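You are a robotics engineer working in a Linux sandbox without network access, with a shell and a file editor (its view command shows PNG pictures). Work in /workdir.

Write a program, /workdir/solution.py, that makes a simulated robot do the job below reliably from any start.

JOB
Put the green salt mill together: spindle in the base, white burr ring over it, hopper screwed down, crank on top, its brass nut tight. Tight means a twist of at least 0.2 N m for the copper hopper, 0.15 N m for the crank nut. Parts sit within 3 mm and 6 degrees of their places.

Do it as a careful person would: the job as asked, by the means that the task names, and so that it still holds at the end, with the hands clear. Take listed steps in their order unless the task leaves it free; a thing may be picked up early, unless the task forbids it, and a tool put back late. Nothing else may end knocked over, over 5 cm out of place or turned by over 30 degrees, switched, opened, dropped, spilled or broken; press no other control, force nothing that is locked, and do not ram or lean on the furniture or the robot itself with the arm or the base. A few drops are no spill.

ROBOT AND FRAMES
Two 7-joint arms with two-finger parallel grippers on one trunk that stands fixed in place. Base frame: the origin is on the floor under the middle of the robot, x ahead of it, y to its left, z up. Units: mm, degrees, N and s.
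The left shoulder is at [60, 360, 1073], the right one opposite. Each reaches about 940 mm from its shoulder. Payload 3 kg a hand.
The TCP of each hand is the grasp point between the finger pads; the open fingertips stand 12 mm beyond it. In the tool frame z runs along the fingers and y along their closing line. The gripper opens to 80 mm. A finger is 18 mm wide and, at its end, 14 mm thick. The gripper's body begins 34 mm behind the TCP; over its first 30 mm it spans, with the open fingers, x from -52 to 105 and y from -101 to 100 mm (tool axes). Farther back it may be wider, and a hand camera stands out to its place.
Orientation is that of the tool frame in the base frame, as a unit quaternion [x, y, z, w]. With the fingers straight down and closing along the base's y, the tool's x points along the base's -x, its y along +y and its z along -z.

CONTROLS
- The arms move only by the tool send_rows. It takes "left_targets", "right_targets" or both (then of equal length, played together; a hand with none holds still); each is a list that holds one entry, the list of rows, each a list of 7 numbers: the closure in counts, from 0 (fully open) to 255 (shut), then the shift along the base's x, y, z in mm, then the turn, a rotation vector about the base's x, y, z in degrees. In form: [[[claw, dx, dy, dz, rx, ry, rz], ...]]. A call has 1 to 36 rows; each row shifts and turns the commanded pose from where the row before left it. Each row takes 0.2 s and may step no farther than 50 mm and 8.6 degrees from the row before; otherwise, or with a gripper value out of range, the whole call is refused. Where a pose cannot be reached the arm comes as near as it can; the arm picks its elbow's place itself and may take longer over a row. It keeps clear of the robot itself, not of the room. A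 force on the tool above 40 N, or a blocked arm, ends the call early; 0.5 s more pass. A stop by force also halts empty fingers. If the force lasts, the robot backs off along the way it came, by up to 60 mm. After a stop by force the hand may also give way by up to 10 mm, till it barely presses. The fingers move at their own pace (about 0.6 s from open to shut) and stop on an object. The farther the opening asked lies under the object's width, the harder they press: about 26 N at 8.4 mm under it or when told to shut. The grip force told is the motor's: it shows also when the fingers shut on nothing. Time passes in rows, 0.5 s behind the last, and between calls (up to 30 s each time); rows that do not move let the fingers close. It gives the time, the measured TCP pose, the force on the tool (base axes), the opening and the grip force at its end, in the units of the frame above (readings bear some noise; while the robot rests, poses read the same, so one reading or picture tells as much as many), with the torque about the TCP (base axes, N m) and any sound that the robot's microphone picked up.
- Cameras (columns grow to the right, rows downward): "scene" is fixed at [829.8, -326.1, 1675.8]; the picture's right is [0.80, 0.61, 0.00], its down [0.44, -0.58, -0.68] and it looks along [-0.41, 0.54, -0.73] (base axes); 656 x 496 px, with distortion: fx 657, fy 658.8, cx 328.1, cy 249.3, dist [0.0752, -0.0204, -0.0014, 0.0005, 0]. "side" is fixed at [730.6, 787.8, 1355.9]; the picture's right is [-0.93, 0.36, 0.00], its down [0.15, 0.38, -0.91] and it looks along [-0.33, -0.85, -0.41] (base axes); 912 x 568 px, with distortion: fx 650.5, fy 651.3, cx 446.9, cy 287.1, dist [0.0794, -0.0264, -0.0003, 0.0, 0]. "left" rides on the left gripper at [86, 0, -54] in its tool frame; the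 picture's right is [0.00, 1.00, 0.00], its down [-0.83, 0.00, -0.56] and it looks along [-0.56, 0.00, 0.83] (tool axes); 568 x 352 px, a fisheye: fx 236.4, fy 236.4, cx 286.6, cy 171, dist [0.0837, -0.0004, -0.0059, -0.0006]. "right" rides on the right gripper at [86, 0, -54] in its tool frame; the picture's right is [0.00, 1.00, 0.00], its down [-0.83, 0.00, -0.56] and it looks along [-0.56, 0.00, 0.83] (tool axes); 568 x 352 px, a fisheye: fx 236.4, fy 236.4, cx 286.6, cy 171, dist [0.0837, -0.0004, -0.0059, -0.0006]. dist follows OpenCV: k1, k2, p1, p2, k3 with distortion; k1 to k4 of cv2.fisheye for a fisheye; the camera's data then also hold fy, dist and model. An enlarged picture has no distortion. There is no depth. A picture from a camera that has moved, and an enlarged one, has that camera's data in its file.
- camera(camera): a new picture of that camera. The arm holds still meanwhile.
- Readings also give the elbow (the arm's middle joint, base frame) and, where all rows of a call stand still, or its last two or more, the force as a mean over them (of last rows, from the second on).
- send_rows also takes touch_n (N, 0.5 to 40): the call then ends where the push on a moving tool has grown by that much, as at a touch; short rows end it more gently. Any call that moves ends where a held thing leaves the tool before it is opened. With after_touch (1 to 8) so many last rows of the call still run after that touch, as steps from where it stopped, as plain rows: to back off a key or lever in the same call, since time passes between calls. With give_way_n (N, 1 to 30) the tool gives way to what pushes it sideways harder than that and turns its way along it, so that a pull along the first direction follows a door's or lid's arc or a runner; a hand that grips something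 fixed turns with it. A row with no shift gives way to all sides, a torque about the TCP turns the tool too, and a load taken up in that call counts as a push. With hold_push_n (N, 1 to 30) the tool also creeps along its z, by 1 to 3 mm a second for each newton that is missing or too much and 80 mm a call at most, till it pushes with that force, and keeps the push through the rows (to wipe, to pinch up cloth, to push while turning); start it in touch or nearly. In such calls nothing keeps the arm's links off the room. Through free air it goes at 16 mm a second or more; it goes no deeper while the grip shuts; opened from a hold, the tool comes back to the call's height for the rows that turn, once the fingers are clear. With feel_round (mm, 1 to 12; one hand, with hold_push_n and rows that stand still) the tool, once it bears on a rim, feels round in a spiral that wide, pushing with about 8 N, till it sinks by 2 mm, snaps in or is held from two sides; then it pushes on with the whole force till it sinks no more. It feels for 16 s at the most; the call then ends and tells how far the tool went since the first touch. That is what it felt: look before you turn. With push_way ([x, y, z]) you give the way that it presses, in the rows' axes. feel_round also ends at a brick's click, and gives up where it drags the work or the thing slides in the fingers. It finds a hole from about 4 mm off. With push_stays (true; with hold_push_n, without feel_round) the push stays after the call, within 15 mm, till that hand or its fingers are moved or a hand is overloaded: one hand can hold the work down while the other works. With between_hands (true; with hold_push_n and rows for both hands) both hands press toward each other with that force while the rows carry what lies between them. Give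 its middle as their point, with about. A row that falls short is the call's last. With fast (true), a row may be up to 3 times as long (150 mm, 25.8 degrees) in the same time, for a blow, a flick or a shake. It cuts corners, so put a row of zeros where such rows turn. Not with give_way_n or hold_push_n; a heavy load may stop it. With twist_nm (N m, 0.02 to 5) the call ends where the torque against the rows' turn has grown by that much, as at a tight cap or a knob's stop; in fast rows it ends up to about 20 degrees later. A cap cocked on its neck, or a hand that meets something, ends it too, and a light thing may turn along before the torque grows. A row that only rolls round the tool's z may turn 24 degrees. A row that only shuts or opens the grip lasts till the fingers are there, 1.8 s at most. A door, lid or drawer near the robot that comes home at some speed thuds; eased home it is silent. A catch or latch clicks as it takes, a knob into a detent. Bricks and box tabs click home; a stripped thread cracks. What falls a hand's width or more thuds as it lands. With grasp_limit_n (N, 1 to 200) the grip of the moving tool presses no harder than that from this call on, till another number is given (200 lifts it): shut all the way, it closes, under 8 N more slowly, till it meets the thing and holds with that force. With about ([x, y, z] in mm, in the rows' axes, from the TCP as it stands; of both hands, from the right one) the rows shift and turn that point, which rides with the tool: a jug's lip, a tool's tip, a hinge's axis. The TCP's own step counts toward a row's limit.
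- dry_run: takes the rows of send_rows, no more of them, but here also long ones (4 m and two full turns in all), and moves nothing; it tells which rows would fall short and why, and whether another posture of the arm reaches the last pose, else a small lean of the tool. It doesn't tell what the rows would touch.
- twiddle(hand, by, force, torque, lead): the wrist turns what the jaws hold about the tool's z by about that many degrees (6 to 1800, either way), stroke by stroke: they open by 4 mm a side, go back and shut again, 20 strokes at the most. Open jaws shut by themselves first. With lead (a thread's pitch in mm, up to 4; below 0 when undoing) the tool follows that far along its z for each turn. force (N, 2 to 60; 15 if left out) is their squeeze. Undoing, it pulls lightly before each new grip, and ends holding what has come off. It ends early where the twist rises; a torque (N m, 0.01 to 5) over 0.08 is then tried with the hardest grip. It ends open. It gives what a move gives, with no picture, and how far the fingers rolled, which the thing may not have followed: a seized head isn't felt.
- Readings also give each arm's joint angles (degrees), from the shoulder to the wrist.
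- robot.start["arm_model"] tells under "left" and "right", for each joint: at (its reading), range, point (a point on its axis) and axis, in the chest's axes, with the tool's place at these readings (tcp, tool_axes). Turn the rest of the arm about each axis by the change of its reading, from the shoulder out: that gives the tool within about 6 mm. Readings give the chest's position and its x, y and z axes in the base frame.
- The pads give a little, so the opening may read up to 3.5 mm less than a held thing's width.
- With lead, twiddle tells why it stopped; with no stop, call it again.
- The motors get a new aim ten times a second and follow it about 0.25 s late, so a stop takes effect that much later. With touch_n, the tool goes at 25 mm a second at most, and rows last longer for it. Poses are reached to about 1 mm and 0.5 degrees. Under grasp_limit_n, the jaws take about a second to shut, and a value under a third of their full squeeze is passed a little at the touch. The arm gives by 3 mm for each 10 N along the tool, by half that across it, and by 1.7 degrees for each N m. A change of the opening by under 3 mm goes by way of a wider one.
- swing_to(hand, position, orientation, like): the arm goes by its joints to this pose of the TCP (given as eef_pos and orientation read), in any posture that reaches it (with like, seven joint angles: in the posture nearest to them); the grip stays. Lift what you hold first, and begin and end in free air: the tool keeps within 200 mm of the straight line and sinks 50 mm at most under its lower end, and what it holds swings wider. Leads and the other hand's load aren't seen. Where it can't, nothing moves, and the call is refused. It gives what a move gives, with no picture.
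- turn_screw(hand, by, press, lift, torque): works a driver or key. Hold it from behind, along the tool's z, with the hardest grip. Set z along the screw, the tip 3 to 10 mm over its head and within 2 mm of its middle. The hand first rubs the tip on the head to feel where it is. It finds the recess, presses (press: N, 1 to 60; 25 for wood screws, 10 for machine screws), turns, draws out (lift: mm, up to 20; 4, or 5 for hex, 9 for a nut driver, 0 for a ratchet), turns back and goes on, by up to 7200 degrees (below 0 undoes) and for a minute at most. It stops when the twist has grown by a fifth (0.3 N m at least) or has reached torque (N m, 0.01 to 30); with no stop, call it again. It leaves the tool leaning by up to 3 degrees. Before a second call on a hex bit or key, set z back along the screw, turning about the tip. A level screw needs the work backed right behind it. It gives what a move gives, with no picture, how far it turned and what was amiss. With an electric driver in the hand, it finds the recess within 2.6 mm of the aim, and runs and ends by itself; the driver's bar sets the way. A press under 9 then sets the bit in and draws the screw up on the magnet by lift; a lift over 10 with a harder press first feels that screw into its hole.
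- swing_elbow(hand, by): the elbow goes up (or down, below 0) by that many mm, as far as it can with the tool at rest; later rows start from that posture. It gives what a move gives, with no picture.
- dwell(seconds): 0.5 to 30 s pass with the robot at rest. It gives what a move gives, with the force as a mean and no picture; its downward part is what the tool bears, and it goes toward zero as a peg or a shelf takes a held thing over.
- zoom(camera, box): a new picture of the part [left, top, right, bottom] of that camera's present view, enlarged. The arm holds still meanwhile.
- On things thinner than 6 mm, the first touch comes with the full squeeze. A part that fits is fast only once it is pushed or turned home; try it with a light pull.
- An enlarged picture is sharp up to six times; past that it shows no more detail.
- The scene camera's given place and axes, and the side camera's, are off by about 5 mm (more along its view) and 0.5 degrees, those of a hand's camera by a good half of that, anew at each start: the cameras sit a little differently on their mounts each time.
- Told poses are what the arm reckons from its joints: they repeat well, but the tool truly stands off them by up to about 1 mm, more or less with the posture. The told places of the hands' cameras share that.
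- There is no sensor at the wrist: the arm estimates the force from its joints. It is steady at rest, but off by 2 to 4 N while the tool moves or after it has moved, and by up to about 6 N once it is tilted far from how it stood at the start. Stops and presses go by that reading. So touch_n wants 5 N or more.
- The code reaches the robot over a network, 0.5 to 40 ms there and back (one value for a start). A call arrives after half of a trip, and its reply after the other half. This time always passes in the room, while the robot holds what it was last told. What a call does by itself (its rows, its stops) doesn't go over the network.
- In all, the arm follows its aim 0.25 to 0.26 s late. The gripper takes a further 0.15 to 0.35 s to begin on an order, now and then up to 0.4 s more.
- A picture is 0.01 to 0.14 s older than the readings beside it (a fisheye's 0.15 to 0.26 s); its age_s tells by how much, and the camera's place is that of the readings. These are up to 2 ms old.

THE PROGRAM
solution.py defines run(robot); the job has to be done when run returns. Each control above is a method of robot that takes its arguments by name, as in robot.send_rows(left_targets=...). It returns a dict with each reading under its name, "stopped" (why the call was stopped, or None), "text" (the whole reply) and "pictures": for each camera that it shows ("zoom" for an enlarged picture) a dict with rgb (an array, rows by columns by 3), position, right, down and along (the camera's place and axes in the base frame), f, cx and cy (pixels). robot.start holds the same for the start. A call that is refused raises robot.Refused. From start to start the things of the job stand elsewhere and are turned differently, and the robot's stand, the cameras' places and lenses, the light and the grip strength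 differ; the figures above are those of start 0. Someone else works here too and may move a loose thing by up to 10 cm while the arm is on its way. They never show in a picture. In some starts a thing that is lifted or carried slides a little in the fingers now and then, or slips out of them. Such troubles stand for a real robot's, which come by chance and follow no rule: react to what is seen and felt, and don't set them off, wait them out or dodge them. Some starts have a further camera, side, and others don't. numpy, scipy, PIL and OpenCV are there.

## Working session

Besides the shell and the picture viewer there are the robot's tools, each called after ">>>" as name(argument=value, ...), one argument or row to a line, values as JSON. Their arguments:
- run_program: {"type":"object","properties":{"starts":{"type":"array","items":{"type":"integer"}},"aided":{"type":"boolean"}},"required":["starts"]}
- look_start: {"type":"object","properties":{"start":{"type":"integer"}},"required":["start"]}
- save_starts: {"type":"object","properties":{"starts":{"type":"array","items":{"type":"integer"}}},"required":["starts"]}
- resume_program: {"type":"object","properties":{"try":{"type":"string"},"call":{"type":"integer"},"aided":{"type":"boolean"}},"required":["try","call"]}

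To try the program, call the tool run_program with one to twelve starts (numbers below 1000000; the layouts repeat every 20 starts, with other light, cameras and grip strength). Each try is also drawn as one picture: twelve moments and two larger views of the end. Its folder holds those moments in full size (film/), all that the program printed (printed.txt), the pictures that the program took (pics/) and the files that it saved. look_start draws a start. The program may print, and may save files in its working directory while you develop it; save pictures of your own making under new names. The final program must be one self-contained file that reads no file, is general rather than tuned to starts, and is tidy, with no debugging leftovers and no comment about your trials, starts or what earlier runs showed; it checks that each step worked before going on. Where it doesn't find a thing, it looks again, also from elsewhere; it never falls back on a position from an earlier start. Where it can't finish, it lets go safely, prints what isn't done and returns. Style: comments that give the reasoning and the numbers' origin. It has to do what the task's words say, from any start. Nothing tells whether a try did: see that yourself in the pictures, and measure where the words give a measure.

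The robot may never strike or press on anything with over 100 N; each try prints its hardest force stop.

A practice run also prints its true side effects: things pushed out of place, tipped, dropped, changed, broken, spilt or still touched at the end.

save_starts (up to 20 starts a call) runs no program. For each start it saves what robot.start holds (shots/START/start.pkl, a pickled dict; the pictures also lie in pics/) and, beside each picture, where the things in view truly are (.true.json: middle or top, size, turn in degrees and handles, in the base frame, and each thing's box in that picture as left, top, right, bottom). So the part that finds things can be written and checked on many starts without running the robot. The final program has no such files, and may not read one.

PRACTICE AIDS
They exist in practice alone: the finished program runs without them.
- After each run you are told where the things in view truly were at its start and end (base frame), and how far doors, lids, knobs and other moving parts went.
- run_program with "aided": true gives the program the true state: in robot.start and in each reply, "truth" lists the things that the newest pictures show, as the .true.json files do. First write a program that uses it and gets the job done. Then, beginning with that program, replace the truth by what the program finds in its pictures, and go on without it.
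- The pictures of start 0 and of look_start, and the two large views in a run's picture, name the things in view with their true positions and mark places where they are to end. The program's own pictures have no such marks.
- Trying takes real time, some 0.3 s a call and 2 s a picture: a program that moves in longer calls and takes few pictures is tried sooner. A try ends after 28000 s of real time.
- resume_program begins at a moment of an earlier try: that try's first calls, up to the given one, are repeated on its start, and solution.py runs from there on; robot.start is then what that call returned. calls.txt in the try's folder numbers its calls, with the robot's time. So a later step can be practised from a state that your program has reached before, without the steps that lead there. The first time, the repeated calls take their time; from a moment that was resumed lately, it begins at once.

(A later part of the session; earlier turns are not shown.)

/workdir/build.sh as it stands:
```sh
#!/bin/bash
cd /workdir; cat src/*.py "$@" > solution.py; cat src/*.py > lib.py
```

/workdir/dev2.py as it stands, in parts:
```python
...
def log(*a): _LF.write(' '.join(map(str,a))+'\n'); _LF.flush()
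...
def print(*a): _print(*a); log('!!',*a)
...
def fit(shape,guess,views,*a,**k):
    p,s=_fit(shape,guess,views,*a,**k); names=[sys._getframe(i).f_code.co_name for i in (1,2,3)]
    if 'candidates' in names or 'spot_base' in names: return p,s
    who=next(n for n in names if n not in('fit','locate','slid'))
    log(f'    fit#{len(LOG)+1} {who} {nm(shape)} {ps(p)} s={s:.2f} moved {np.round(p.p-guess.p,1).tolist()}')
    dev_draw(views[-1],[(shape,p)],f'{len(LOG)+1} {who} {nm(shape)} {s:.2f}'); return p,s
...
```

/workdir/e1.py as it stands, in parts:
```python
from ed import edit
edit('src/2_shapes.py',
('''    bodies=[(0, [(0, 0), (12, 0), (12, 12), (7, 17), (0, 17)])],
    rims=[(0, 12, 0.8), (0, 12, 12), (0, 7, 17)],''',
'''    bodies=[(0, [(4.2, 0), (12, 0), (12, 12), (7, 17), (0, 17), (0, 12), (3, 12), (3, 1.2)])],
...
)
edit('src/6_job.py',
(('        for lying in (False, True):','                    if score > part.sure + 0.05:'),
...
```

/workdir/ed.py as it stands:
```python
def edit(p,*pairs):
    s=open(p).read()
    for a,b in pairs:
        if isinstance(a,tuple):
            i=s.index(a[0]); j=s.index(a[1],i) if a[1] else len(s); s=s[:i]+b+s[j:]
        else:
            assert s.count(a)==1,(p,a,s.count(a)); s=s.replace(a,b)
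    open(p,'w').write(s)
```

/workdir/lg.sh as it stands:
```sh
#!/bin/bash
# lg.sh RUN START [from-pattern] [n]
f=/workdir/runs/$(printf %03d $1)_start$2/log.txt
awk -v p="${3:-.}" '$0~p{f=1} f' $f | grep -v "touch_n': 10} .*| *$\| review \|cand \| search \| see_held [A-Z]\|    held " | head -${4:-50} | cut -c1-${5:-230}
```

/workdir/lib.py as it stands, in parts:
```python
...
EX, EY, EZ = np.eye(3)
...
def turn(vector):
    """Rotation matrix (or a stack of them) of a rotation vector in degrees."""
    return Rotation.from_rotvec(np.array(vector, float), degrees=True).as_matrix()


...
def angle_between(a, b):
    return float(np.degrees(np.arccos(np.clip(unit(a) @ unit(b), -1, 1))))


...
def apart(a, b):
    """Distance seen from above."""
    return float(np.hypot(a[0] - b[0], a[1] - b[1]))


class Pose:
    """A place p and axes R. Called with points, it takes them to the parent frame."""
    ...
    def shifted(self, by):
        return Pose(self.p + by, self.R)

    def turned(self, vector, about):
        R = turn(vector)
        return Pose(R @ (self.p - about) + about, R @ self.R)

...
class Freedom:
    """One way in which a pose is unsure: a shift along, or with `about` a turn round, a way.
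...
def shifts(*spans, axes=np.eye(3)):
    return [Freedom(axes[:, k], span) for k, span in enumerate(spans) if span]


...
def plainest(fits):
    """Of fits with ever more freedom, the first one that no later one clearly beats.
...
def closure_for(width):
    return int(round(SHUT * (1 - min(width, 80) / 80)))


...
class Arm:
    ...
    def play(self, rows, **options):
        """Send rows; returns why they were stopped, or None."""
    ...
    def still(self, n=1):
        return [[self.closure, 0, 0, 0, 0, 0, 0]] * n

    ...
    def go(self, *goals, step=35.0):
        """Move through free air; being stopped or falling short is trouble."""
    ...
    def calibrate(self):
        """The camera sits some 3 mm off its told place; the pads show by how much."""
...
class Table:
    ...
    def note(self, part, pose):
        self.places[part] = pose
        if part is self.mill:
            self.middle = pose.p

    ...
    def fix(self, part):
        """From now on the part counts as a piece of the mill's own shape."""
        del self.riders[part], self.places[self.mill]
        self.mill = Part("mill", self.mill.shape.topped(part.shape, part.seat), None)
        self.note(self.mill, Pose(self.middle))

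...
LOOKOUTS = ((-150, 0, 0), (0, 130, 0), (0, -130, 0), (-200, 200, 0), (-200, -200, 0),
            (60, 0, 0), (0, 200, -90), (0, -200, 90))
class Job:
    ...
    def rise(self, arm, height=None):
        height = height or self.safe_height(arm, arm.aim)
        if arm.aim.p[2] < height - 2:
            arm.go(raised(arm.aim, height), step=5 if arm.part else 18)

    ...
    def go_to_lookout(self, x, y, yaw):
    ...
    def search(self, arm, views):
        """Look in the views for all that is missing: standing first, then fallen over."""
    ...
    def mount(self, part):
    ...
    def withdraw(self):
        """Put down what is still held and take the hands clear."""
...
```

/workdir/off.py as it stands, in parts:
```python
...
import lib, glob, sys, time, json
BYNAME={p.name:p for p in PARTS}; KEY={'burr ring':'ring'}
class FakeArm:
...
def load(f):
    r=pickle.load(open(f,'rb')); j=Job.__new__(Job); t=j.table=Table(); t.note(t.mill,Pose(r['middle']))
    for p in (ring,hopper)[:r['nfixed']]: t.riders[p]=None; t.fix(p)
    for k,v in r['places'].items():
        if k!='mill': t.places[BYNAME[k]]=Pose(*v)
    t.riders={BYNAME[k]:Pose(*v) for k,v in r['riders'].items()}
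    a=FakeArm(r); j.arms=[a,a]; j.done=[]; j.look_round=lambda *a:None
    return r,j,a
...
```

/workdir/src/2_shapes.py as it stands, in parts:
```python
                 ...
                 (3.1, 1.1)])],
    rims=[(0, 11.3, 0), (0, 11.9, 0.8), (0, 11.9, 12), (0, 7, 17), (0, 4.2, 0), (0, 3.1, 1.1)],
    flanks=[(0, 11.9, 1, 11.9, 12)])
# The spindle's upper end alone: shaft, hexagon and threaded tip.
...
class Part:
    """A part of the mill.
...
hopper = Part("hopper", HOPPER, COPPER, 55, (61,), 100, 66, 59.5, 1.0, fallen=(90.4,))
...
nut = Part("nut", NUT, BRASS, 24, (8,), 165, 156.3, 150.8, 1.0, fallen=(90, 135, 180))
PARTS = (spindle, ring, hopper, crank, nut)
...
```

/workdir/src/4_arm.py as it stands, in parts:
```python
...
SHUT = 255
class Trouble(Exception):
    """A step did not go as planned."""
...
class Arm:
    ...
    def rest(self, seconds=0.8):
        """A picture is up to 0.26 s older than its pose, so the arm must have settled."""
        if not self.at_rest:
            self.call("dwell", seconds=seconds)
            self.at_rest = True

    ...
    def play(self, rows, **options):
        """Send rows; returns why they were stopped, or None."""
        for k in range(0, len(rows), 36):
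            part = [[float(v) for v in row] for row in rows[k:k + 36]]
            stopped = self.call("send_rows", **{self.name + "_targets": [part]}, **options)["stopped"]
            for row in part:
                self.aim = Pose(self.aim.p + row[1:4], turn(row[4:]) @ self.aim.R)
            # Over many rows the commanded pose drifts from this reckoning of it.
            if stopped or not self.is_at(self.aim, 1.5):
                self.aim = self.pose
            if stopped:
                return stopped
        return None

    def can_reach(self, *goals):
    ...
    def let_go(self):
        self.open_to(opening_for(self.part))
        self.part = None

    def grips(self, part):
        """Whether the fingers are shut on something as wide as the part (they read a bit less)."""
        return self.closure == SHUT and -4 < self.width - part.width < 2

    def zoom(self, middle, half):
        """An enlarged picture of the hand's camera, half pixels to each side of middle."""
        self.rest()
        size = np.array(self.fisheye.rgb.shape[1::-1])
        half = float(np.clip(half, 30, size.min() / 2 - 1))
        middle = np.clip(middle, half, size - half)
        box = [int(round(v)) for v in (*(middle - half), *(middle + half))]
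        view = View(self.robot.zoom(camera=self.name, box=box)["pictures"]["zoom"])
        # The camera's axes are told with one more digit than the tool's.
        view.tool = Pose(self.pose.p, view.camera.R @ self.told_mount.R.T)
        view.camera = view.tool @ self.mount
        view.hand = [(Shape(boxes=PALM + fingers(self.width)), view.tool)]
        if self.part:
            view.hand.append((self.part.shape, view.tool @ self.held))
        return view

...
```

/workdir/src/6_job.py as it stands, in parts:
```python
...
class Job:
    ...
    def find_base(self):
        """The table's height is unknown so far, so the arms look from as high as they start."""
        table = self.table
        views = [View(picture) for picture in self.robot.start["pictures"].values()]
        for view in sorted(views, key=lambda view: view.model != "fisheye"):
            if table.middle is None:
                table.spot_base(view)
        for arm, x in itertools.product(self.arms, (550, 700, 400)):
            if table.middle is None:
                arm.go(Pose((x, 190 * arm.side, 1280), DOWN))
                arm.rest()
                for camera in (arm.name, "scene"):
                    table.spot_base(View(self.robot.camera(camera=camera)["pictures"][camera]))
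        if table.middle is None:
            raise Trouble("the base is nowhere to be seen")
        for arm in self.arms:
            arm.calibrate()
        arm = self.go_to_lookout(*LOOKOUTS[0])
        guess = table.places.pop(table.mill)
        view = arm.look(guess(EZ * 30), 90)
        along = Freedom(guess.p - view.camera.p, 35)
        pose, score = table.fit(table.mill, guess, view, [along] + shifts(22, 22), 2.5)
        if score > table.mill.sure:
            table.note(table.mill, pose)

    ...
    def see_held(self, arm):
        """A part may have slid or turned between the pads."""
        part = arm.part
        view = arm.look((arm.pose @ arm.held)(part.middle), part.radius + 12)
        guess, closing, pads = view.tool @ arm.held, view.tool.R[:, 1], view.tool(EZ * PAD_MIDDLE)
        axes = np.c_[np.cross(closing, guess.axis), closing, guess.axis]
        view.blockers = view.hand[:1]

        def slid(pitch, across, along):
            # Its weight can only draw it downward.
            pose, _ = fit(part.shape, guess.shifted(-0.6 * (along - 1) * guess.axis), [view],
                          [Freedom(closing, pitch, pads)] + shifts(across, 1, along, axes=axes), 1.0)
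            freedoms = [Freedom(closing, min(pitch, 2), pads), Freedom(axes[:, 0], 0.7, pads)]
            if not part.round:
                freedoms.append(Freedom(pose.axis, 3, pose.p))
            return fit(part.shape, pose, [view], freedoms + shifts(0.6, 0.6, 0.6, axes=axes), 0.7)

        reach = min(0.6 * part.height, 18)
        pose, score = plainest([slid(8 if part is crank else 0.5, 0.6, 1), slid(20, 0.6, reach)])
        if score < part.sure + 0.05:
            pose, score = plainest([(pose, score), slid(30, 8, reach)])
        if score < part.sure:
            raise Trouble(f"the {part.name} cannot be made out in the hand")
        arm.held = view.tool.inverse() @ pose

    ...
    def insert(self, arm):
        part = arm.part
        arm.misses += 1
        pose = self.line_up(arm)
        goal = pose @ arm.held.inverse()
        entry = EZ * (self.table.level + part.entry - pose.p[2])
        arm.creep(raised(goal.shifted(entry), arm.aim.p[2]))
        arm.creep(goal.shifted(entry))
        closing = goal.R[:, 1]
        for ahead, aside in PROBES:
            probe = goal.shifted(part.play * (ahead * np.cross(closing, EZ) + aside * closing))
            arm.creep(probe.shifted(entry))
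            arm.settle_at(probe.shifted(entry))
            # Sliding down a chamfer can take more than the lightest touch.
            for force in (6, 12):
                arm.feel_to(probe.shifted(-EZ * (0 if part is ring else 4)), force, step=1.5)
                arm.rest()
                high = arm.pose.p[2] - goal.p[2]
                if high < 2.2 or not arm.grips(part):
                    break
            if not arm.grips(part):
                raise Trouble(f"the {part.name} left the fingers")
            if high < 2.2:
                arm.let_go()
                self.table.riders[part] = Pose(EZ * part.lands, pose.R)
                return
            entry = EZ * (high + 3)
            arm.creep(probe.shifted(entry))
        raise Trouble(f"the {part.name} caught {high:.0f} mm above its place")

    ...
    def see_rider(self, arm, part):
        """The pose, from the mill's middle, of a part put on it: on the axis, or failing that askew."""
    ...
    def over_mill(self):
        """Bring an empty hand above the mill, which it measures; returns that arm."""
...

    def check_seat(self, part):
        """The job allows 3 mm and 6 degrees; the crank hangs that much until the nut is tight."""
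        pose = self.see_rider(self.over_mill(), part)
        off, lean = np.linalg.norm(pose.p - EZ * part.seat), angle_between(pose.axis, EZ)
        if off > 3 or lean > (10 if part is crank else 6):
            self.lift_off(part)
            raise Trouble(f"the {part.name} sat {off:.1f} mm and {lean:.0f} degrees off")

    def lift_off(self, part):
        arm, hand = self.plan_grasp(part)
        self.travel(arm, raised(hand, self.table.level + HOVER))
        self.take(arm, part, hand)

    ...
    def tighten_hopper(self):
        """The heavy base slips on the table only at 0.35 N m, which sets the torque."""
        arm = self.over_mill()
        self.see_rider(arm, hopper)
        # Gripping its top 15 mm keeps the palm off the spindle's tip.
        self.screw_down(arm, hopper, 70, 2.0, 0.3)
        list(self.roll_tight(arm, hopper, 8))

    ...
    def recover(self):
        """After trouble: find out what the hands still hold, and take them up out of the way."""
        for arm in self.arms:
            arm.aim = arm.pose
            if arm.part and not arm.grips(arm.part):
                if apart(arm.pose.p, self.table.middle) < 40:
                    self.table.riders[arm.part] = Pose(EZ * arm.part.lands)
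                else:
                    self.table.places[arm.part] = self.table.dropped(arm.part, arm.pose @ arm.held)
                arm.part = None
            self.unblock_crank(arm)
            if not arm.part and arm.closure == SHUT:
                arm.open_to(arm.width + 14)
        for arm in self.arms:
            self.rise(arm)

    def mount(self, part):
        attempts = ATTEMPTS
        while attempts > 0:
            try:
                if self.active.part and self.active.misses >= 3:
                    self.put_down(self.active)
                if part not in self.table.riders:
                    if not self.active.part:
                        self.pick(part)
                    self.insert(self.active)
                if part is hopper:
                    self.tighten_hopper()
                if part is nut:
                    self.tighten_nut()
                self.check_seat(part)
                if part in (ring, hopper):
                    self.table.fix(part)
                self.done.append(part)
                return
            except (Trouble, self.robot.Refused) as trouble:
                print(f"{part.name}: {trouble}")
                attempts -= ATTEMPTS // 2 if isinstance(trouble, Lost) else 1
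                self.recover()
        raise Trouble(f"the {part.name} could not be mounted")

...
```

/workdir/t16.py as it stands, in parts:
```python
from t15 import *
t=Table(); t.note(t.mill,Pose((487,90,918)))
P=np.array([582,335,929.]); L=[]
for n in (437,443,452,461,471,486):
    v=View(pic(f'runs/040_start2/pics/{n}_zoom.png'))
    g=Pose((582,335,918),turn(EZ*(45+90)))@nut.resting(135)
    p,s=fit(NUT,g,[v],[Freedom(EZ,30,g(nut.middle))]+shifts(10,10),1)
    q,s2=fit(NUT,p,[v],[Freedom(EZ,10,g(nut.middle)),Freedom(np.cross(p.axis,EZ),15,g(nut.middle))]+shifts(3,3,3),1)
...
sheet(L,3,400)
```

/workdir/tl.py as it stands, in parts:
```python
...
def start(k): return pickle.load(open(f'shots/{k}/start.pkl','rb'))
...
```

```bash
cd /workdir && sed -i 's/BYNAME={p.name:p for p in PARTS}/BYNAME={p.name:p for p in PARTS+(block,)}/' off.py && python3 - <<'E'
from ed import edit
edit('src/2_shapes.py',('(0, 11.9, 0.8), (0, 11.9, 12)','(0, 12, 0.8), (0, 12, 12)'),('flanks=[(0, 11.9, 1, 11.9, 12)])','flanks=[(0, 12, 1, 12, 12)])'))
E
./build.sh dev2.py; python3 t16.py | cut -c1-10 | tr '\n' ' '; python3 off.py see_loose nut '0[34]*' | cut -c1-70; python3 off.py see_held crank '04*'; ./lg.sh 40 9 'mount crank' 70 200
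```

```text
437 0.75 [ 443 0.79 [ 452 0.71 [ 461 0.82 [ 471 0.74 [ 486 0.72 [ 033/0:029 nut      e=[-2.4, 1.0, -2.8] tilt 0/90.0 s=0.37 [0.37] the n
033/0:030 nut      e=[-2.5, 0.8, -3.0] tilt 0/90.0 s=0.35 [0.35] the n
033/0:031 nut      e=[-0.5, -0.1, -0.5] tilt 0/0.0 s=0.92 [0.92] 
033/3:034 nut      e=[0.6, 0.2, 0.1] tilt 0/0.0 s=0.85 [0.85] 
038/5:030 nut      e=[-0.1, -0.0, -0.4] tilt 0/0.0 s=0.88 [0.88] 
038/6:029 nut      e=[-0.2, -0.2, 0.0] tilt 0/0.0 s=0.86 [0.86] 
039/7:029 nut      e=[0.8, -0.2, -0.2] tilt 0/0.0 s=0.88 [0.88] 
039/8:029 nut      e=[0.4, 0.4, -0.1] tilt 0/0.0 s=0.81 [0.81] 
040/11:029 nut      e=[-0.1, -0.5, 0.2] tilt 0/0.0 s=0.85 [0.85] 
040/17:026 nut      e=[-0.2, 0.0, -0.5] tilt 0/0.0 s=0.86 [0.86] 
040/2:034 nut      e=[0.7, 0.2, -0.1] tilt 0/0.0 s=0.83 [0.83] 
040/9:033 nut      e=[-0.4, -1.0, -0.1] tilt 0/0.0 s=0.90 [0.9] 
040/11:021 crank    e=[-0.4, -0.8, 1.3] tilt 0/0.5 s=0.85 [0.83, 0.85, 0.85, 0.84] 
040/11:024 crank    e=[-0.5, -0.1, 1.3] tilt 0/1.2 s=0.89 [0.86, 0.89, 0.86, 0.87] 
040/17:021 crank    e=[-0.5, 0.6, 1.4] tilt 0/0.8 s=0.81 [0.76, 0.81, 0.77, 0.8] 
040/2:026 crank    e=[0.3, 0.4, 0.8] tilt 0/0.6 s=0.77 [0.73, 0.77, 0.7, 0.76] 
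040/2:029 crank    e=[0.5, 0.4, 0.4] tilt 0/1.2 s=0.86 [0.85, 0.86, 0.85, 0.85] 
040/9:021 crank    e=[1.9, -4.9, 7.1] tilt 1/13.4 s=0.54 [0.31, 0.49, 0.5, 0.51, 0.5, 0.54] the crank cannot be made out in the hand
040/9:022 crank    e=[0.6, -5.3, 6.2] tilt 1/14.1 s=0.57 [0.31, 0.48, 0.52, 0.57, 0.57, 0.61] 
040/9:025 crank    e=[3.2, -4.5, 6.7] tilt 14/2.0 s=0.56 [0.5, 0.5, 0.5, 0.5, 0.53, 0.56] the crank cannot be made out in the hand
040/9:026 crank    e=[10.0, -4.9, 12.0] tilt 14/2.4 s=0.51 [0.47, 0.54, 0.48, 0.55, 0.51, 0.51] the crank cannot be made out in the hand
040/9:028 crank    e=[-0.1, -1.1, 0.6] tilt 1/1.7 s=0.82 [0.83, 0.82, 0.82, 0.83] 
[353.0 cpu 38] mount crank
[353.0 cpu 38] pick crank
[353.0 cpu 38] plan_grasp crank
    -> left [513.0, 183.0, 932.5] yaw -107 tilt -15
[366.0 cpu 40] plan_grasp crank
    -> left [513.0, 181.8, 932.7] yaw -107 tilt -15
    truth [('drawer', [625.0, 486.0, 770.0], None, None)]
    fit#52 see_loose CRANK [513.1, 181.9, 917.3] ax[0.0, 0.0] up yaw-86.8 s=0.89 moved [-0.1, -0.7, 0.2]
    [393.5] left send_rows {'touch_n': 7} -> [513.1, 181.2, 932.5] yaw -107 tilt 15 w=38.1 gf=0.0 F=[1.9, -1.2, 1.4] Tz=0.0 | 
    [395.0] left send_rows {'grasp_limit_n': 200} -> [513.1, 181.2, 932.3] yaw -107 tilt 15 w=19.2 gf=38.0 F=[1.5, -1.6, 1.6] Tz=-0.02 | 
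[396.1 cpu 41] insert left
[408.9 cpu 41] see_held left
    truth [('crank', [569.0, -77.0, 1126.0], -97.0, 1), ('drawer', [625.0, 28.0, 770.0], None, None)]
!! crank: the crank cannot be made out in the hand
[410.2 cpu 44] recover
[410.2 cpu 44] insert left
[413.2 cpu 44] see_held left
    truth [('crank', [568.0, -77.0, 1126.0], -97.0, 1)]
  HELD crank true-est [4.7, -2.6, 6.2] true-prior [6.2, -2.4, 1.2] tilt true 1 est 14.1
    fit#65 see_mill MILL [578.5, -27.1, 917.6] ax[0.0, 0.0] up yaw0.0 s=0.81 moved [-1.2, -1.1, 0.5]
    fit#66 see_spindle_end SPINDLE_END [578.8, -27.2, 960.2] ax[0.0, 0.0] up yaw26.7 s=0.88 moved [0.3, -0.1, -0.5]
[422.9 cpu 47] see_held left
    truth [('crank', [581.0, -69.0, 1132.0], -86.0, 14)]
!! crank: the crank cannot be made out in the hand
[424.2 cpu 49] recover
[424.2 cpu 49] insert left
[428.7 cpu 49] see_held left
    truth [('crank', [604.0, -60.0, 1131.0], -53.0, 14)]
!! crank: the crank cannot be made out in the hand
[430.1 cpu 51] recover
[430.1 cpu 51] put_down left
    [446.4] left send_rows {'touch_n': 8} -> [542.4, 278.6, 1011.0] yaw -30 tilt 0 w=19.2 gf=38.5 F=[0.1, -2.8, 0.7] Tz=-0.06 | 
    [452.4] left send_rows {'touch_n': 8} -> [542.6, 278.5, 933.8] yaw -30 tilt 0 w=19.2 gf=37.9 F=[-1.0, -1.4, 1.7] Tz=-0.07 | stopped in row 28 (left hand): the force on the tool changed by as much 
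[453.8 cpu 53] pick crank
[453.8 cpu 53] plan_grasp crank
    -> left [540.7, 279.8, 931.2] yaw -9 tilt -0
    truth [('crank', [581.0, 278.0, 937.0], 0.0, 0), ('drawer', [625.0, 486.0, 770.0], None, None)]
[462.1 cpu 54] plan_grasp crank
    -> left [538.4, 277.8, 931.2] yaw -0 tilt -0
    truth [('drawer', [625.0, 28.0, 770.0], None, None)]
    fit#82 see_loose CRANK [539.5, 277.6, 917.2] ax[-1.0, 0.5] up yaw-0.4 s=0.89 moved [0.9, -0.1, -0.7]
    [485.3] left send_rows {'touch_n': 7} -> [539.6, 277.2, 930.7] yaw -0 tilt 0 w=38.5 gf=0.1 F=[-0.5, -0.7, 1.0] Tz=0.0 | 
    [486.9] left send_rows {'grasp_limit_n': 200} -> [539.6, 277.2, 930.7] yaw -0 tilt 0 w=21.8 gf=37.9 F=[-0.2, -1.1, 0.9] Tz=-0.02 | 
[488.0 cpu 56] insert left
[501.4 cpu 56] see_held left
    truth [('crank', [579.0, -69.0, 1126.0], -89.0, 1)]
  HELD crank true-est [1.1, -0.1, 0.6] true-prior [0.9, -0.6, -0.5] tilt true 1 est 1.7
    fit#87 see_mill MILL [578.6, -27.0, 917.8] ax[0.0, 0.0] up yaw0.0 s=0.83 moved [0.1, 0.1, 0.2]
    fit#88 see_spindle_end SPINDLE_END [578.8, -26.6, 961.0] ax[0.0, 0.0] up yaw26.7 s=0.86 moved [0.2, 0.4, 0.1]
    [515.5] left send_rows {'touch_n': 6} -> [578.8, -27.4, 1071.0] yaw -94 tilt 0 w=21.8 gf=37.8 F=[-1.1, -2.0, 1.2] Tz=0.08 | stopped in row 19 (left hand): the force on the tool changed by as much 
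[518.2 cpu 58] check_seat crank
    truth [('spindle', [579.0, -27.0, 1019.0], 147.0, 0), ('crank', [577.0, -70.0, 1073.0], -93.0, 6)]
    fit#89 see_mill MILL [578.9, -27.2, 917.8] ax[0.0, 0.0] up yaw0.0 s=0.83 moved [0.3, -0.2, -0.1]
    fit#90 see_crank CRANK [578.9, -27.2, 1058.4] ax[-0.2, -4.0] up yaw-93.5 s=0.66 moved [0.0, 0.0, 0.0]
    fit#91 see_crank CRANK [578.9, -27.3, 1057.6] ax[-0.5, -8.5] up yaw-93.4 s=0.70 moved [0.0, -0.1, -0.8]
    fit#92 see_rider HUB [579.1, -26.6, 1059.4] ax[-0.5, -8.5] up yaw-93.4 s=0.74 moved [0.2, 0.6, -3.9]
[521.4 cpu 59] mount nut
[521.4 cpu 59] pick nut
[521.4 cpu 59] plan_grasp nut
    -> left [567.0, 190.4, 931.2] yaw -75 tilt -0
[528.9 cpu 61] plan_grasp nut
    -> left [567.9, 190.6, 931.4] yaw -75 tilt -0
    truth [('drawer', [625.0, 486.0, 770.0], None, None)]
    fit#96 see_loose NUT [567.9, 190.0, 917.5] ax[0.0, 0.0] up yaw45.0 s=0.92 moved [0.0, -0.6, -0.2]
    [545.4] left send_rows {'touch_n': 7} -> [568.1, 189.5, 931.0] yaw -75 tilt 0 w=40.0 gf=0.1 F=[0.0, -1.8, 0.5] Tz=-0.11 | 
    [547.1] left send_rows {'grasp_limit_n': 200} -> [568.0, 189.5, 930.9] yaw -75 tilt 0 w=22.9 gf=37.9 F=[-0.2, -1.4, 0.7] Tz=-0.09 | 
[548.2 cpu 61] insert left
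[561.2 cpu 61] see_held left
    truth [('nut', [578.0, -27.0, 1125.0], 70.0, 0), ('drawer', [625.0, 28.0, 770.0], None, None)]
  HELD nut true-est [0.6, 0.6, 0.8] true-prior [0.7, 0.2, 0.9] tilt true 0 est 0.1
```

View /workdir/v/a.png

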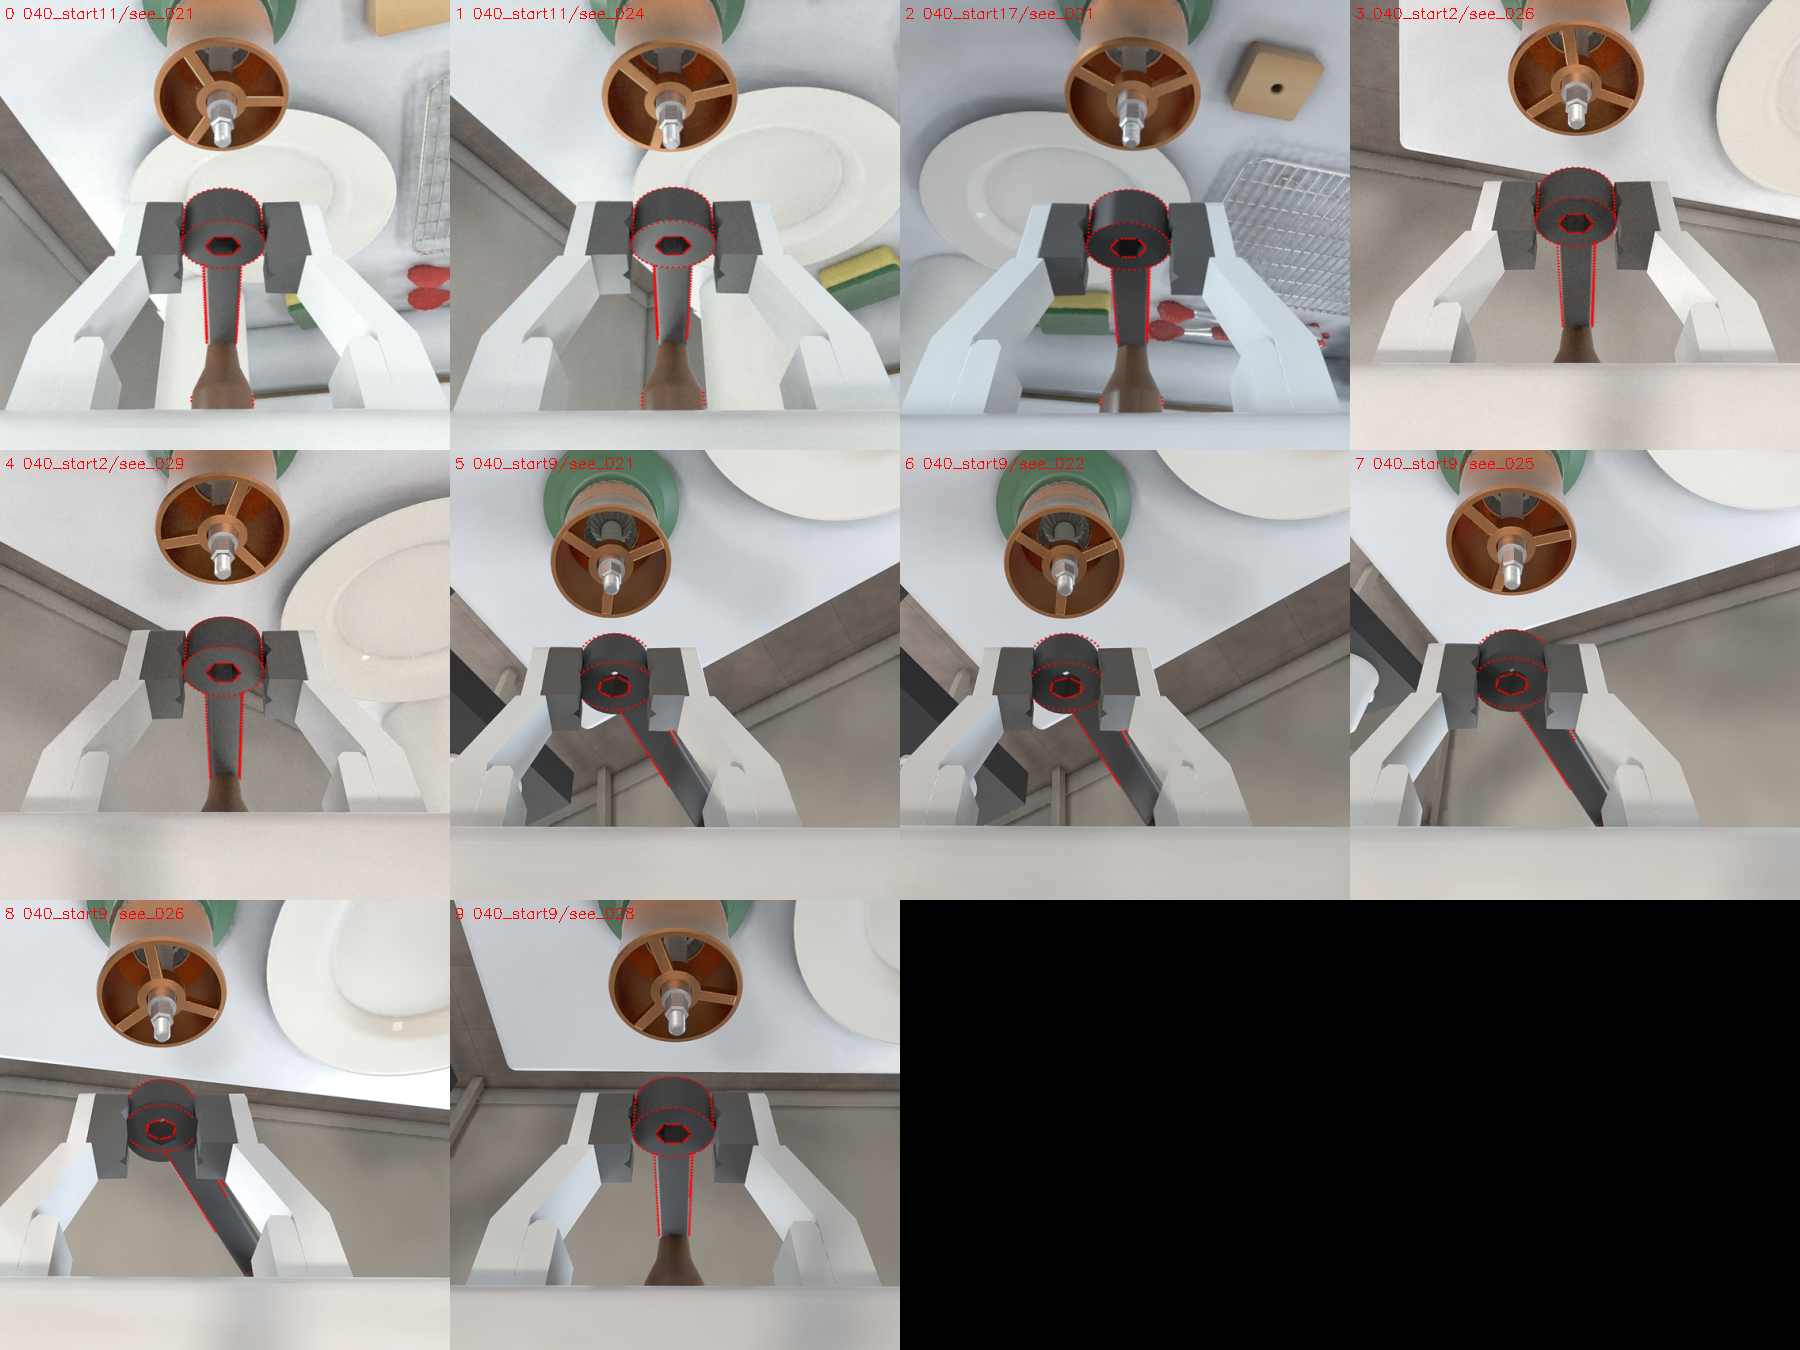

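```bash
cd /workdir && python3 - <<'E'
from ed import edit
edit('src/6_job.py',
(('        def slid(pitch, across, along):','        if score < part.sure + 0.05:\n            pose, score = plainest([(pose, score), slid(30'),
'''        def spin(pose, span):
            return [] if part.round else [Freedom(pose.axis, span, pose.p)]

        def slid(pitch, across, along):
            # Its weight can only draw it downward.
            pose = guess.shifted(-0.6 * (along - 1) * guess.axis)
            freedoms = [Freedom(closing, pitch, pads)] + shifts(across, 1, along, axes=axes)
            pose, _ = fit(part.shape, pose, [view], spin(pose, 14) + freedoms, 1.0)
            freedoms = [Freedom(closing, min(pitch, 2), pads), Freedom(axes[:, 0], 0.7, pads)]
            freedoms += spin(pose, 3) + shifts(0.6, 0.6, 0.6, axes=axes)
            return fit(part.shape, pose, [view], freedoms, 0.7)

        reach = 5 if part is crank else min(0.6 * part.height, 18)
        pose, score = plainest([slid(8 if part is crank else 0.5, 0.6, 1), slid(20, 0.6, reach)])
'''),
('''                if high < 2.2 or not arm.grips(part):
                    break
            if not arm.grips(part):
                raise Trouble(f"the {part.name} left the fingers")
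            if high < 2.2:
                arm.let_go()
                self.table.riders[part] = Pose(EZ * part.lands, pose.R)
                return
''','''                if high < 2.2:
                    arm.let_go()
                    self.table.riders[part] = Pose(EZ * part.lands, pose.R)
                    return
'''),
('''            arm.aim = arm.pose
            if arm.part and not arm.grips(arm.part):
''','''            arm.rest()
            arm.aim = arm.pose
            if arm.has_dropped():
'''),
)
edit('src/4_arm.py',
('''            if stopped:
                return stopped
        return None
''','''            if self.has_dropped():
                raise Trouble(f"the {self.part.name} slipped out of the fingers")
            if stopped:
                return stopped
        return None
'''),
('''    def zoom(self, middle, half):''','''    def has_dropped(self):
        return self.part is not None and self.closure == SHUT and self.width < 0.4 * self.part.width

    def zoom(self, middle, half):'''))
E
./build.sh dev2.py; time python3 off.py see_held crank '0[34]*' | cut -c1-150
```

```text
033/0:021 crank    e=[-0.2, 0.2, -0.4] tilt 4/4.2 s=0.71 [0.71, 0.71, 0.72, 0.71] 
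033/0:024 crank    e=[0.2, -0.2, 0.6] tilt 3/2.7 s=0.70 [0.7, 0.7, 0.7, 0.69] 
033/3:023 crank    e=[0.5, -0.3, 1.4] tilt 1/0.6 s=0.85 [0.84, 0.85, 0.85, 0.84] 
036/10:038 crank    e=[-1.2, -0.3, -0.0] tilt 0/0.9 s=0.80 [0.81, 0.8, 0.8, 0.81] 
036/14:022 crank    e=[0.4, -0.0, 1.8] tilt 1/0.7 s=0.82 [0.82, 0.82, 0.82, 0.82] 
036/14:025 crank    e=[0.2, -0.3, 2.2] tilt 0/0.1 s=0.78 [0.78, 0.78, 0.78, 0.8] 
036/17:023 crank    e=[-0.7, 0.2, 1.7] tilt 0/1.7 s=0.81 [0.81, 0.81, 0.81, 0.81] 
038/5:022 crank    e=[-0.4, -0.2, 0.5] tilt 0/0.7 s=0.87 [0.87, 0.87, 0.88, 0.88] 
038/5:025 crank    e=[-0.3, 0.4, 0.3] tilt 1/0.2 s=0.88 [0.88, 0.88, 0.89, 0.89] 
038/6:021 crank    e=[-0.6, -0.1, 1.7] tilt 0/0.1 s=0.69 [0.68, 0.69, 0.68, 0.69] 
038/6:024 crank    e=[-1.1, 0.4, 2.3] tilt 0/1.8 s=0.75 [0.46, 0.75, 0.48, 0.75] 
039/17:021 crank    e=[0.7, -0.2, 0.1] tilt 3/2.5 s=0.65 [0.64, 0.64, 0.64, 0.65] 
039/17:024 crank    e=[0.6, -0.3, -0.5] tilt 1/0.1 s=0.66 [0.66, 0.66, 0.66, 0.66] 
039/17:027 crank    e=[1.0, 0.2, -0.4] tilt 1/0.4 s=0.67 [0.66, 0.67, 0.67, 0.67] 
039/7:021 crank    e=[0.8, 0.6, 1.6] tilt 0/0.4 s=0.82 [0.81, 0.82, 0.81, 0.82] 
039/7:024 crank    e=[0.5, 0.5, 1.4] tilt 0/0.2 s=0.75 [0.75, 0.75, 0.75, 0.77] 
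039/8:021 crank    e=[-0.7, -0.3, -0.7] tilt 1/0.1 s=0.71 [0.7, 0.71, 0.7, 0.71] 
039/8:024 crank    e=[-0.4, -0.5, 0.8] tilt 1/1.7 s=0.72 [0.73, 0.72, 0.46, 0.71] 
040/11:021 crank    e=[0.0, -0.9, 1.4] tilt 0/0.3 s=0.84 [0.84, 0.84, 0.84, 0.84] 
040/11:024 crank    e=[-0.6, -0.1, 0.9] tilt 0/0.6 s=0.89 [0.88, 0.89, 0.9, 0.9] 
040/17:021 crank    e=[-0.5, 0.6, 1.4] tilt 0/0.8 s=0.81 [0.81, 0.81, 0.81, 0.8] 
040/2:026 crank    e=[0.3, 0.4, 0.8] tilt 0/0.7 s=0.77 [0.77, 0.77, 0.62, 0.77] 
040/2:029 crank    e=[0.5, 0.4, 0.4] tilt 0/1.2 s=0.86 [0.85, 0.86, 0.85, 0.86] 
040/9:021 crank    e=[0.4, -1.4, 1.2] tilt 1/2.2 s=0.75 [0.73, 0.75, 0.74, 0.75] 
040/9:022 crank    e=[0.9, -1.6, 2.4] tilt 1/1.9 s=0.73 [0.74, 0.73, 0.74, 0.74] 
040/9:025 crank    e=[-0.5, -1.8, 1.7] tilt 14/9.4 s=0.63 [0.63, 0.63, 0.62, 0.69] 
040/9:026 crank    e=[-2.1, -1.5, -0.3] tilt 14/10.9 s=0.72 [0.71, 0.72, 0.73, 0.73] 
040/9:028 crank    e=[0.3, -1.1, 0.3] tilt 1/0.5 s=0.82 [0.82, 0.82, 0.82, 0.82] 
real	0m38.591s
user	0m35.833s
sys	0m2.743s
```

```bash
cd /workdir && ls *.py | tr '\n' ' '; grep -l "resume\|RESUME" *.py; sed -n 384,390p runs/040_start2/calls.txt; grep -n "camera" runs/040_start2/calls.txt | head -3; python3 - <<'E'
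from ed import edit
edit('src/6_job.py',
(('    def check_seat(self, part):','    def lift_off(self, part):'),
'''    def check_seat(self, part, highest):
        """Make sure that it is straight on the mill, no higher than that; returns the arm above it.

        The job allows 3 mm and 6 degrees; the crank hangs that much until the nut is tight.
        """
        arm = self.over_mill()
        pose = self.see_rider(arm, part)
        off = np.linalg.norm(pose.p - EZ * np.clip(pose.p[2], part.seat, highest))
        lean = angle_between(pose.axis, EZ)
        if off > 3 or lean > (10 if part is crank else 6):
            # Once its thread has caught, it would take the whole mill along.
            if pose.p[2] > part.lands - 1.5:
                self.lift_off(part)
            raise Trouble(f"the {part.name} sat {off:.1f} mm and {lean:.0f} degrees off")
        return arm

'''),
('''        arm = self.over_mill()
        self.see_rider(arm, hopper)
''','''        arm = self.check_seat(hopper, hopper.lands + 1)
'''),
('''        arm = self.over_mill()
        self.see_rider(arm, nut)
''','''        arm = self.check_seat(nut, nut.lands + 1)
'''),
('self.check_seat(part)','self.check_seat(part, part.seat)'))
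E
./build.sh dev2.py
```

```text
ba.py ba2.py ba3.py dev.py dev2.py devtail.py e1.py e10.py e11.py e12.py e13.py e14.py e2.py e3.py e4.py e5.py e6.py e7.py e8.py e9.py ed.py exp30.py exp_lib.py fits.py lib.py mont.py off.py ov.py sheet.py solution.py survey.py t1.py t10.py t11.py t12.py t13.py t14.py t15.py t16.py t2.py t3.py t4.py t5.py t6.py t7.py t9.py tl.py vis0.py devtail.py
384 714.2 s send_rows
385 714.7 s dry_run
386 714.7 s dry_run
387 716.4 s send_rows
388 717.2 s send_rows
389 718.5 s dwell
390 718.5 s zoom
```

```bash
cd /workdir && grep -n -B2 -A12 -i "resume" devtail.py | head -50; cat build.sh; python3 -c "
import pickle;s=pickle.load(open('shots/2/start.pkl','rb'));print(s['arm_model']['left']['point'][0],s['arm_model']['right']['point'][0],list(s))"
```

```text
35-K0=Pose([-.86,.94,.81],turn([.2,-.12,-.17]).T)
36-def boot(robot):
37:    """after a resume: rebuild a full robot.start"""
38-    st=dict(robot.start); print('start keys',[k for k in st if not k.startswith(('left_','right_'))])
39-    st.update(robot.dwell(seconds=0.5)); pics={}
40-    for c in ('left','right','scene','side'):
41-        try: pics[c]=robot.camera(camera=c)['pictures'][c]
42-        except robot.Refused: pass
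43-    st['pictures']=pics
44-    if 'arm_model' not in st: st['arm_model']={'left':{'point':[[60,360,0]]},'right':{'point':[[60,-360,0]]}}
45-    robot.start=st
46-    rd=dict(st); A=[Arm(robot,n,rd) for n in('left','right')]
47-    for a in A:
48-        a.closure=255 if rd[a.name+'_grip_force']>3 else int(round(255*(1-a.width/80)))
49-    return A
#!/bin/bash
cd /workdir; cat src/*.py "$@" > solution.py; cat src/*.py > lib.py
[60.0, 360.0, 0.0] [60.0, -360.0, 0.0] ['stopped', 'text', 'time_s', 'left_eef_pos', 'left_orientation', 'left_wrist_force', 'left_ft_torque', 'left_width', 'left_grip_force', 'left_joint angles', 'left_elbow', 'right_eef_pos', 'right_orientation', 'right_wrist_force', 'right_ft_torque', 'right_width', 'right_grip_force', 'right_joint angles', 'right_elbow', 'chest position', 'chest axes', 'pictures', 'arm_model']
```

```bash
cd /workdir && cat > res.py <<'E'


# ======================= resume harness =======================
def run(robot):
    st=dict(robot.start); st.update(robot.dwell(seconds=0.5)); pics={}; tr={}
    for c in ('left','right','scene'):
        r=robot.camera(camera=c); pics[c]=r['pictures'][c]
        for t in r.get('truth',[]): tr[t['name'].split()[-1]]=t
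    st['pictures']=pics; st.setdefault('arm_model',{'left':{'point':[[60,360,0]]},'right':{'point':[[60,-360,0]]}})
    robot.start=st; job=Job(robot); t=job.table; t.note(t.mill,Pose((*tr['base']['centre'][:2],918)))
    for part in PARTS[:4]:
        q=tr.get(part.name.split()[-1])
        if q is None or (apart(q['centre'],t.middle)<45 and abs(q['centre'][2]-918-part.seat-part.middle[2])<(9 if part is crank else 4)):
            t.riders[part]=Pose(EZ*part.seat,turn(EZ*(q or {}).get('yaw',0))); job.done.append(part)
            if part in (ring,hopper): t.fix(part)
        else: break
    log('done',[p.name for p in job.done])
    try:
        for a in job.arms: job.rise(a); a.calibrate()
        job.go_to_lookout(*LOOKOUTS[0]); a=job.active
        job.search(a,[a.zoom(a.fisheye.centre+(s,-10),100) for s in (-72,72)])
        for part in PARTS:
            if part not in job.done: job.mount(part)
        print("The mill is together.")
    except (Trouble, robot.Refused) as trouble: print('Gave up',trouble)
    job.withdraw()
E
cat > drops.py <<'E'


# ======================= injected drops =======================
import random
DROPS={'spindle':0,'burr ring':1,'hopper':0,'crank':3,'nut':2}
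_take=Job.take
def take(self,arm,part,hand):
    _take(self,arm,part,hand)
    if DROPS[part.name]>0:
        DROPS[part.name]-=1; h=random.uniform(50,170); arm.go(arm.aim.shifted(EZ*h),step=12)
        tilt=random.choice([0,0,25]); 
        if tilt: arm.go(arm.aim.turned(arm.aim.R[:,0]*tilt*random.choice([-1,1]),arm.aim.p))
        log(f'INJECT drop {part.name} from {h:.0f} tilt {tilt}')
        arm.closure=closure_for(part.width+4); arm.play(arm.still(3)); arm.closure=SHUT; arm.play(arm.still(4))
Job.take=take
E
./build.sh dev2.py res.py; python3 -c "import solution"
```

```text
(no output)
```

>>> resume_program(
  try="040_start2",
  call=384,
  aided=true,
)

```text
start 2: the program ran to its end; ended at 1064 s after 363 calls; force stops 0; side effects: none; picture: runs/041_start2/film.png
truly, at the start (base frame, mm): salt mill base middle [488.0, 90.0, 953.0], turned -97.0 degrees; burr spindle middle [434.0, 160.0, 928.0], turned -85.0 degrees; burr ring middle [546.0, -53.0, 929.0], turned 55.0 degrees; mill crank middle [426.0, 271.0, 937.0], turned 86.0 degrees; copper hopper middle [457.0, -93.0, 955.0], turned -55.0 degrees; crank nut middle [569.0, 316.0, 926.0], turned -123.0 degrees; spindle block middle [507.0, 230.0, 928.0], turned -96.0 degrees; cooling rack middle [755.0, 440.0, 927.0], turned -90.0 degrees; dinner plate middle [745.0, 80.0, 930.0], turned -90.0 degrees
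truly, at the end (base frame, mm): salt mill base middle [488.0, 90.0, 953.0], turned -110.0 degrees; burr spindle middle [488.0, 90.0, 1019.0], turned -110.0 degrees; burr ring middle [488.0, 91.0, 985.0], turned -67.0 degrees; mill crank middle [516.0, 57.0, 1073.0], turned -50.0 degrees; copper hopper middle [488.0, 90.0, 1015.0], turned -128.0 degrees; crank nut middle [582.0, 335.0, 929.0], turned -4.0 degrees; spindle block middle [507.0, 230.0, 928.0], turned -96.0 degrees
truly, parts that move: end drawer slides from 0 (shut) to 400 (open) mm: 0 at the start, 0 to 0 on the way, 0 at the end; linen drawer slides from 0 (shut) to 400 (open) mm: 0 at the start, 0 to 0 on the way, 0 at the end
nut: the nut is no longer there
nut: the nut is no longer there
nut: the nut is no longer there
nut: the nut is no longer there
nut: the nut is no longer there
nut: the nut is no longer there
nut: the nut is no longer there
nut: the nut is no longer there
Gave up the nut could not be mounted
```

```bash
cd /workdir && head -40 runs/041_start2/log.txt | cut -c1-180; python3 off.py see_loose nut '041*' | cut -c1-100
```

```text
done ['spindle', 'burr ring', 'hopper', 'crank']
    fit#1 calibrate pads [569.6, 314.3, 1143.3] ax[0.1, -0.2] down yaw120.0 s=0.86 moved [0.7, -1.1, -4.7]
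    fit#2 calibrate pads [330.6, -503.2, 1217.5] ax[-0.1, -0.0] down yaw179.9 s=0.90 moved [0.7, -3.2, -2.5]
[720.8 cpu 1] go_to_lookout
    cand wooden block tilt (0,): [(0.69, [507.0, 228.0])] 3.6s
    fit#3 identify BLOCK [506.7, 228.5, 918.0] ax[0.0, 0.0] up yaw83.4 s=0.65 moved [0.2, 0.3, 0.0]
    cand wooden block tilt (0,): [(0.65, [507.0, 228.0])] 0.8s
    cand nut tilt (0,): [(0.6, [586.0, 335.0])] 0.6s
    fit#4 identify NUT [586.4, 335.7, 918.0] ax[0.0, 0.0] up yaw36.4 s=0.44 moved [0.2, 0.4, 0.0]
    cand nut tilt (90, 135, 180): [(0.67, [577.0, 329.0]), (0.51, [585.0, 335.0])] 1.3s
[725.2 cpu 8] mount nut
[725.2 cpu 8] pick nut
[725.2 cpu 8] plan_grasp nut
    -> left [584.6, 332.2, 934.5] yaw 23 tilt -30
    [738.2] left send_rows {'touch_n': 10} -> [584.3, 332.3, 1148.1] yaw 23 tilt 30 w=79.8 gf=0.0 F=[-0.7, -1.4, 3.8] Tz=0.01 | 
    fit#5 review BLOCK [507.0, 229.3, 918.0] ax[0.0, 0.0] up yaw83.9 s=0.71 moved [0.4, 0.8, 0.0]
    fit#6 review NUT [577.6, 329.8, 935.0] ax[33.8, 25.9] down yaw128.2 s=0.89 moved [0.5, 0.7, 0.0]
[739.5 cpu 9] plan_grasp nut
    -> left [582.6, 333.7, 932.1] yaw -142 tilt -0
    [754.9] left send_rows {'touch_n': 10} -> [582.5, 333.9, 977.1] yaw -142 tilt 0 w=79.8 gf=0.0 F=[-0.3, 0.1, 1.9] Tz=0.08 | 
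    truth [('drawer', [575.0, 586.0, 770.0], None, None)]
    fit#7 see_loose NUT [577.5, 330.4, 934.5] ax[31.8, 28.2] down yaw131.9 s=0.52 moved [-0.1, 0.6, -0.5]
!! nut: the nut is no longer there
[756.2 cpu 10] recover
[759.4 cpu 10] pick nut
[759.4 cpu 10] go_to_lookout
    cand nut tilt (0,): [(0.59, [586.0, 335.0])] 0.6s
    fit#8 identify NUT [586.5, 335.9, 918.0] ax[0.0, 0.0] up yaw36.4 s=0.45 moved [0.2, 0.5, 0.0]
    cand nut tilt (90, 135, 180): [(0.49, [586.0, 335.0])] 1.3s
    cand nut tilt (90, 135, 180): [(0.82, [577.0, 329.0]), (0.56, [340.0, 306.0]), (0.55, [339.0, 256.0])] 8.0s
    fit#9 identify NUT [577.4, 329.1, 935.0] ax[33.8, 25.8] down yaw128.0 s=0.79 moved [0.1, 0.1, 0.0]
    cand nut tilt (0,): [(0.46, [586.0, 336.0])] 0.3s
    cand nut tilt (90, 135, 180): [(0.46, [586.0, 335.0])] 1.3s
[765.3 cpu 23] plan_grasp nut
    -> left [583.8, 334.1, 934.5] yaw 38 tilt -30
    [783.5] left send_rows {'touch_n': 10} -> [583.7, 334.4, 1148.7] yaw 38 tilt 30 w=79.8 gf=0.0 F=[-1.1, -0.8, 2.1] Tz=0.15 | 
    truth [('drawer', [575.0, 128.0, 770.0], None, None)]
    fit#10 review BLOCK [507.3, 229.6, 918.0] ax[0.0, 0.0] up yaw83.7 s=0.71 moved [0.2, 0.3, 0.0]
    fit#11 review NUT [577.9, 329.8, 935.0] ax[30.8, 29.2] down yaw133.6 s=0.90 moved [0.5, 0.7, 0.0]
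[784.9 cpu 24] plan_grasp nut
041/2:001 nut      e=[0.4, 0.3, 0.5] tilt 135/135.0 s=0.52 [0.52] the nut is no longer there
041/2:002 nut      e=[0.2, 0.4, 0.1] tilt 135/135.0 s=0.52 [0.52] the nut is no longer there
041/2:003 nut      e=[-0.0, 0.6, 0.4] tilt 135/135.0 s=0.52 [0.52] the nut is no longer there
041/2:004 nut      e=[0.1, 0.3, 0.3] tilt 135/135.0 s=0.53 [0.53] the nut is no longer there
041/2:005 nut      e=[0.2, 0.5, 0.4] tilt 135/135.0 s=0.52 [0.52] the nut is no longer there
041/2:006 nut      e=[0.4, 0.5, 0.5] tilt 135/135.0 s=0.53 [0.53] the nut is no longer there
041/2:007 nut      e=[0.3, 0.2, 0.1] tilt 135/135.0 s=0.53 [0.53] the nut is no longer there
041/2:008 nut      e=[0.0, 0.5, 0.3] tilt 135/135.0 s=0.54 [0.54] the nut is no longer there
```

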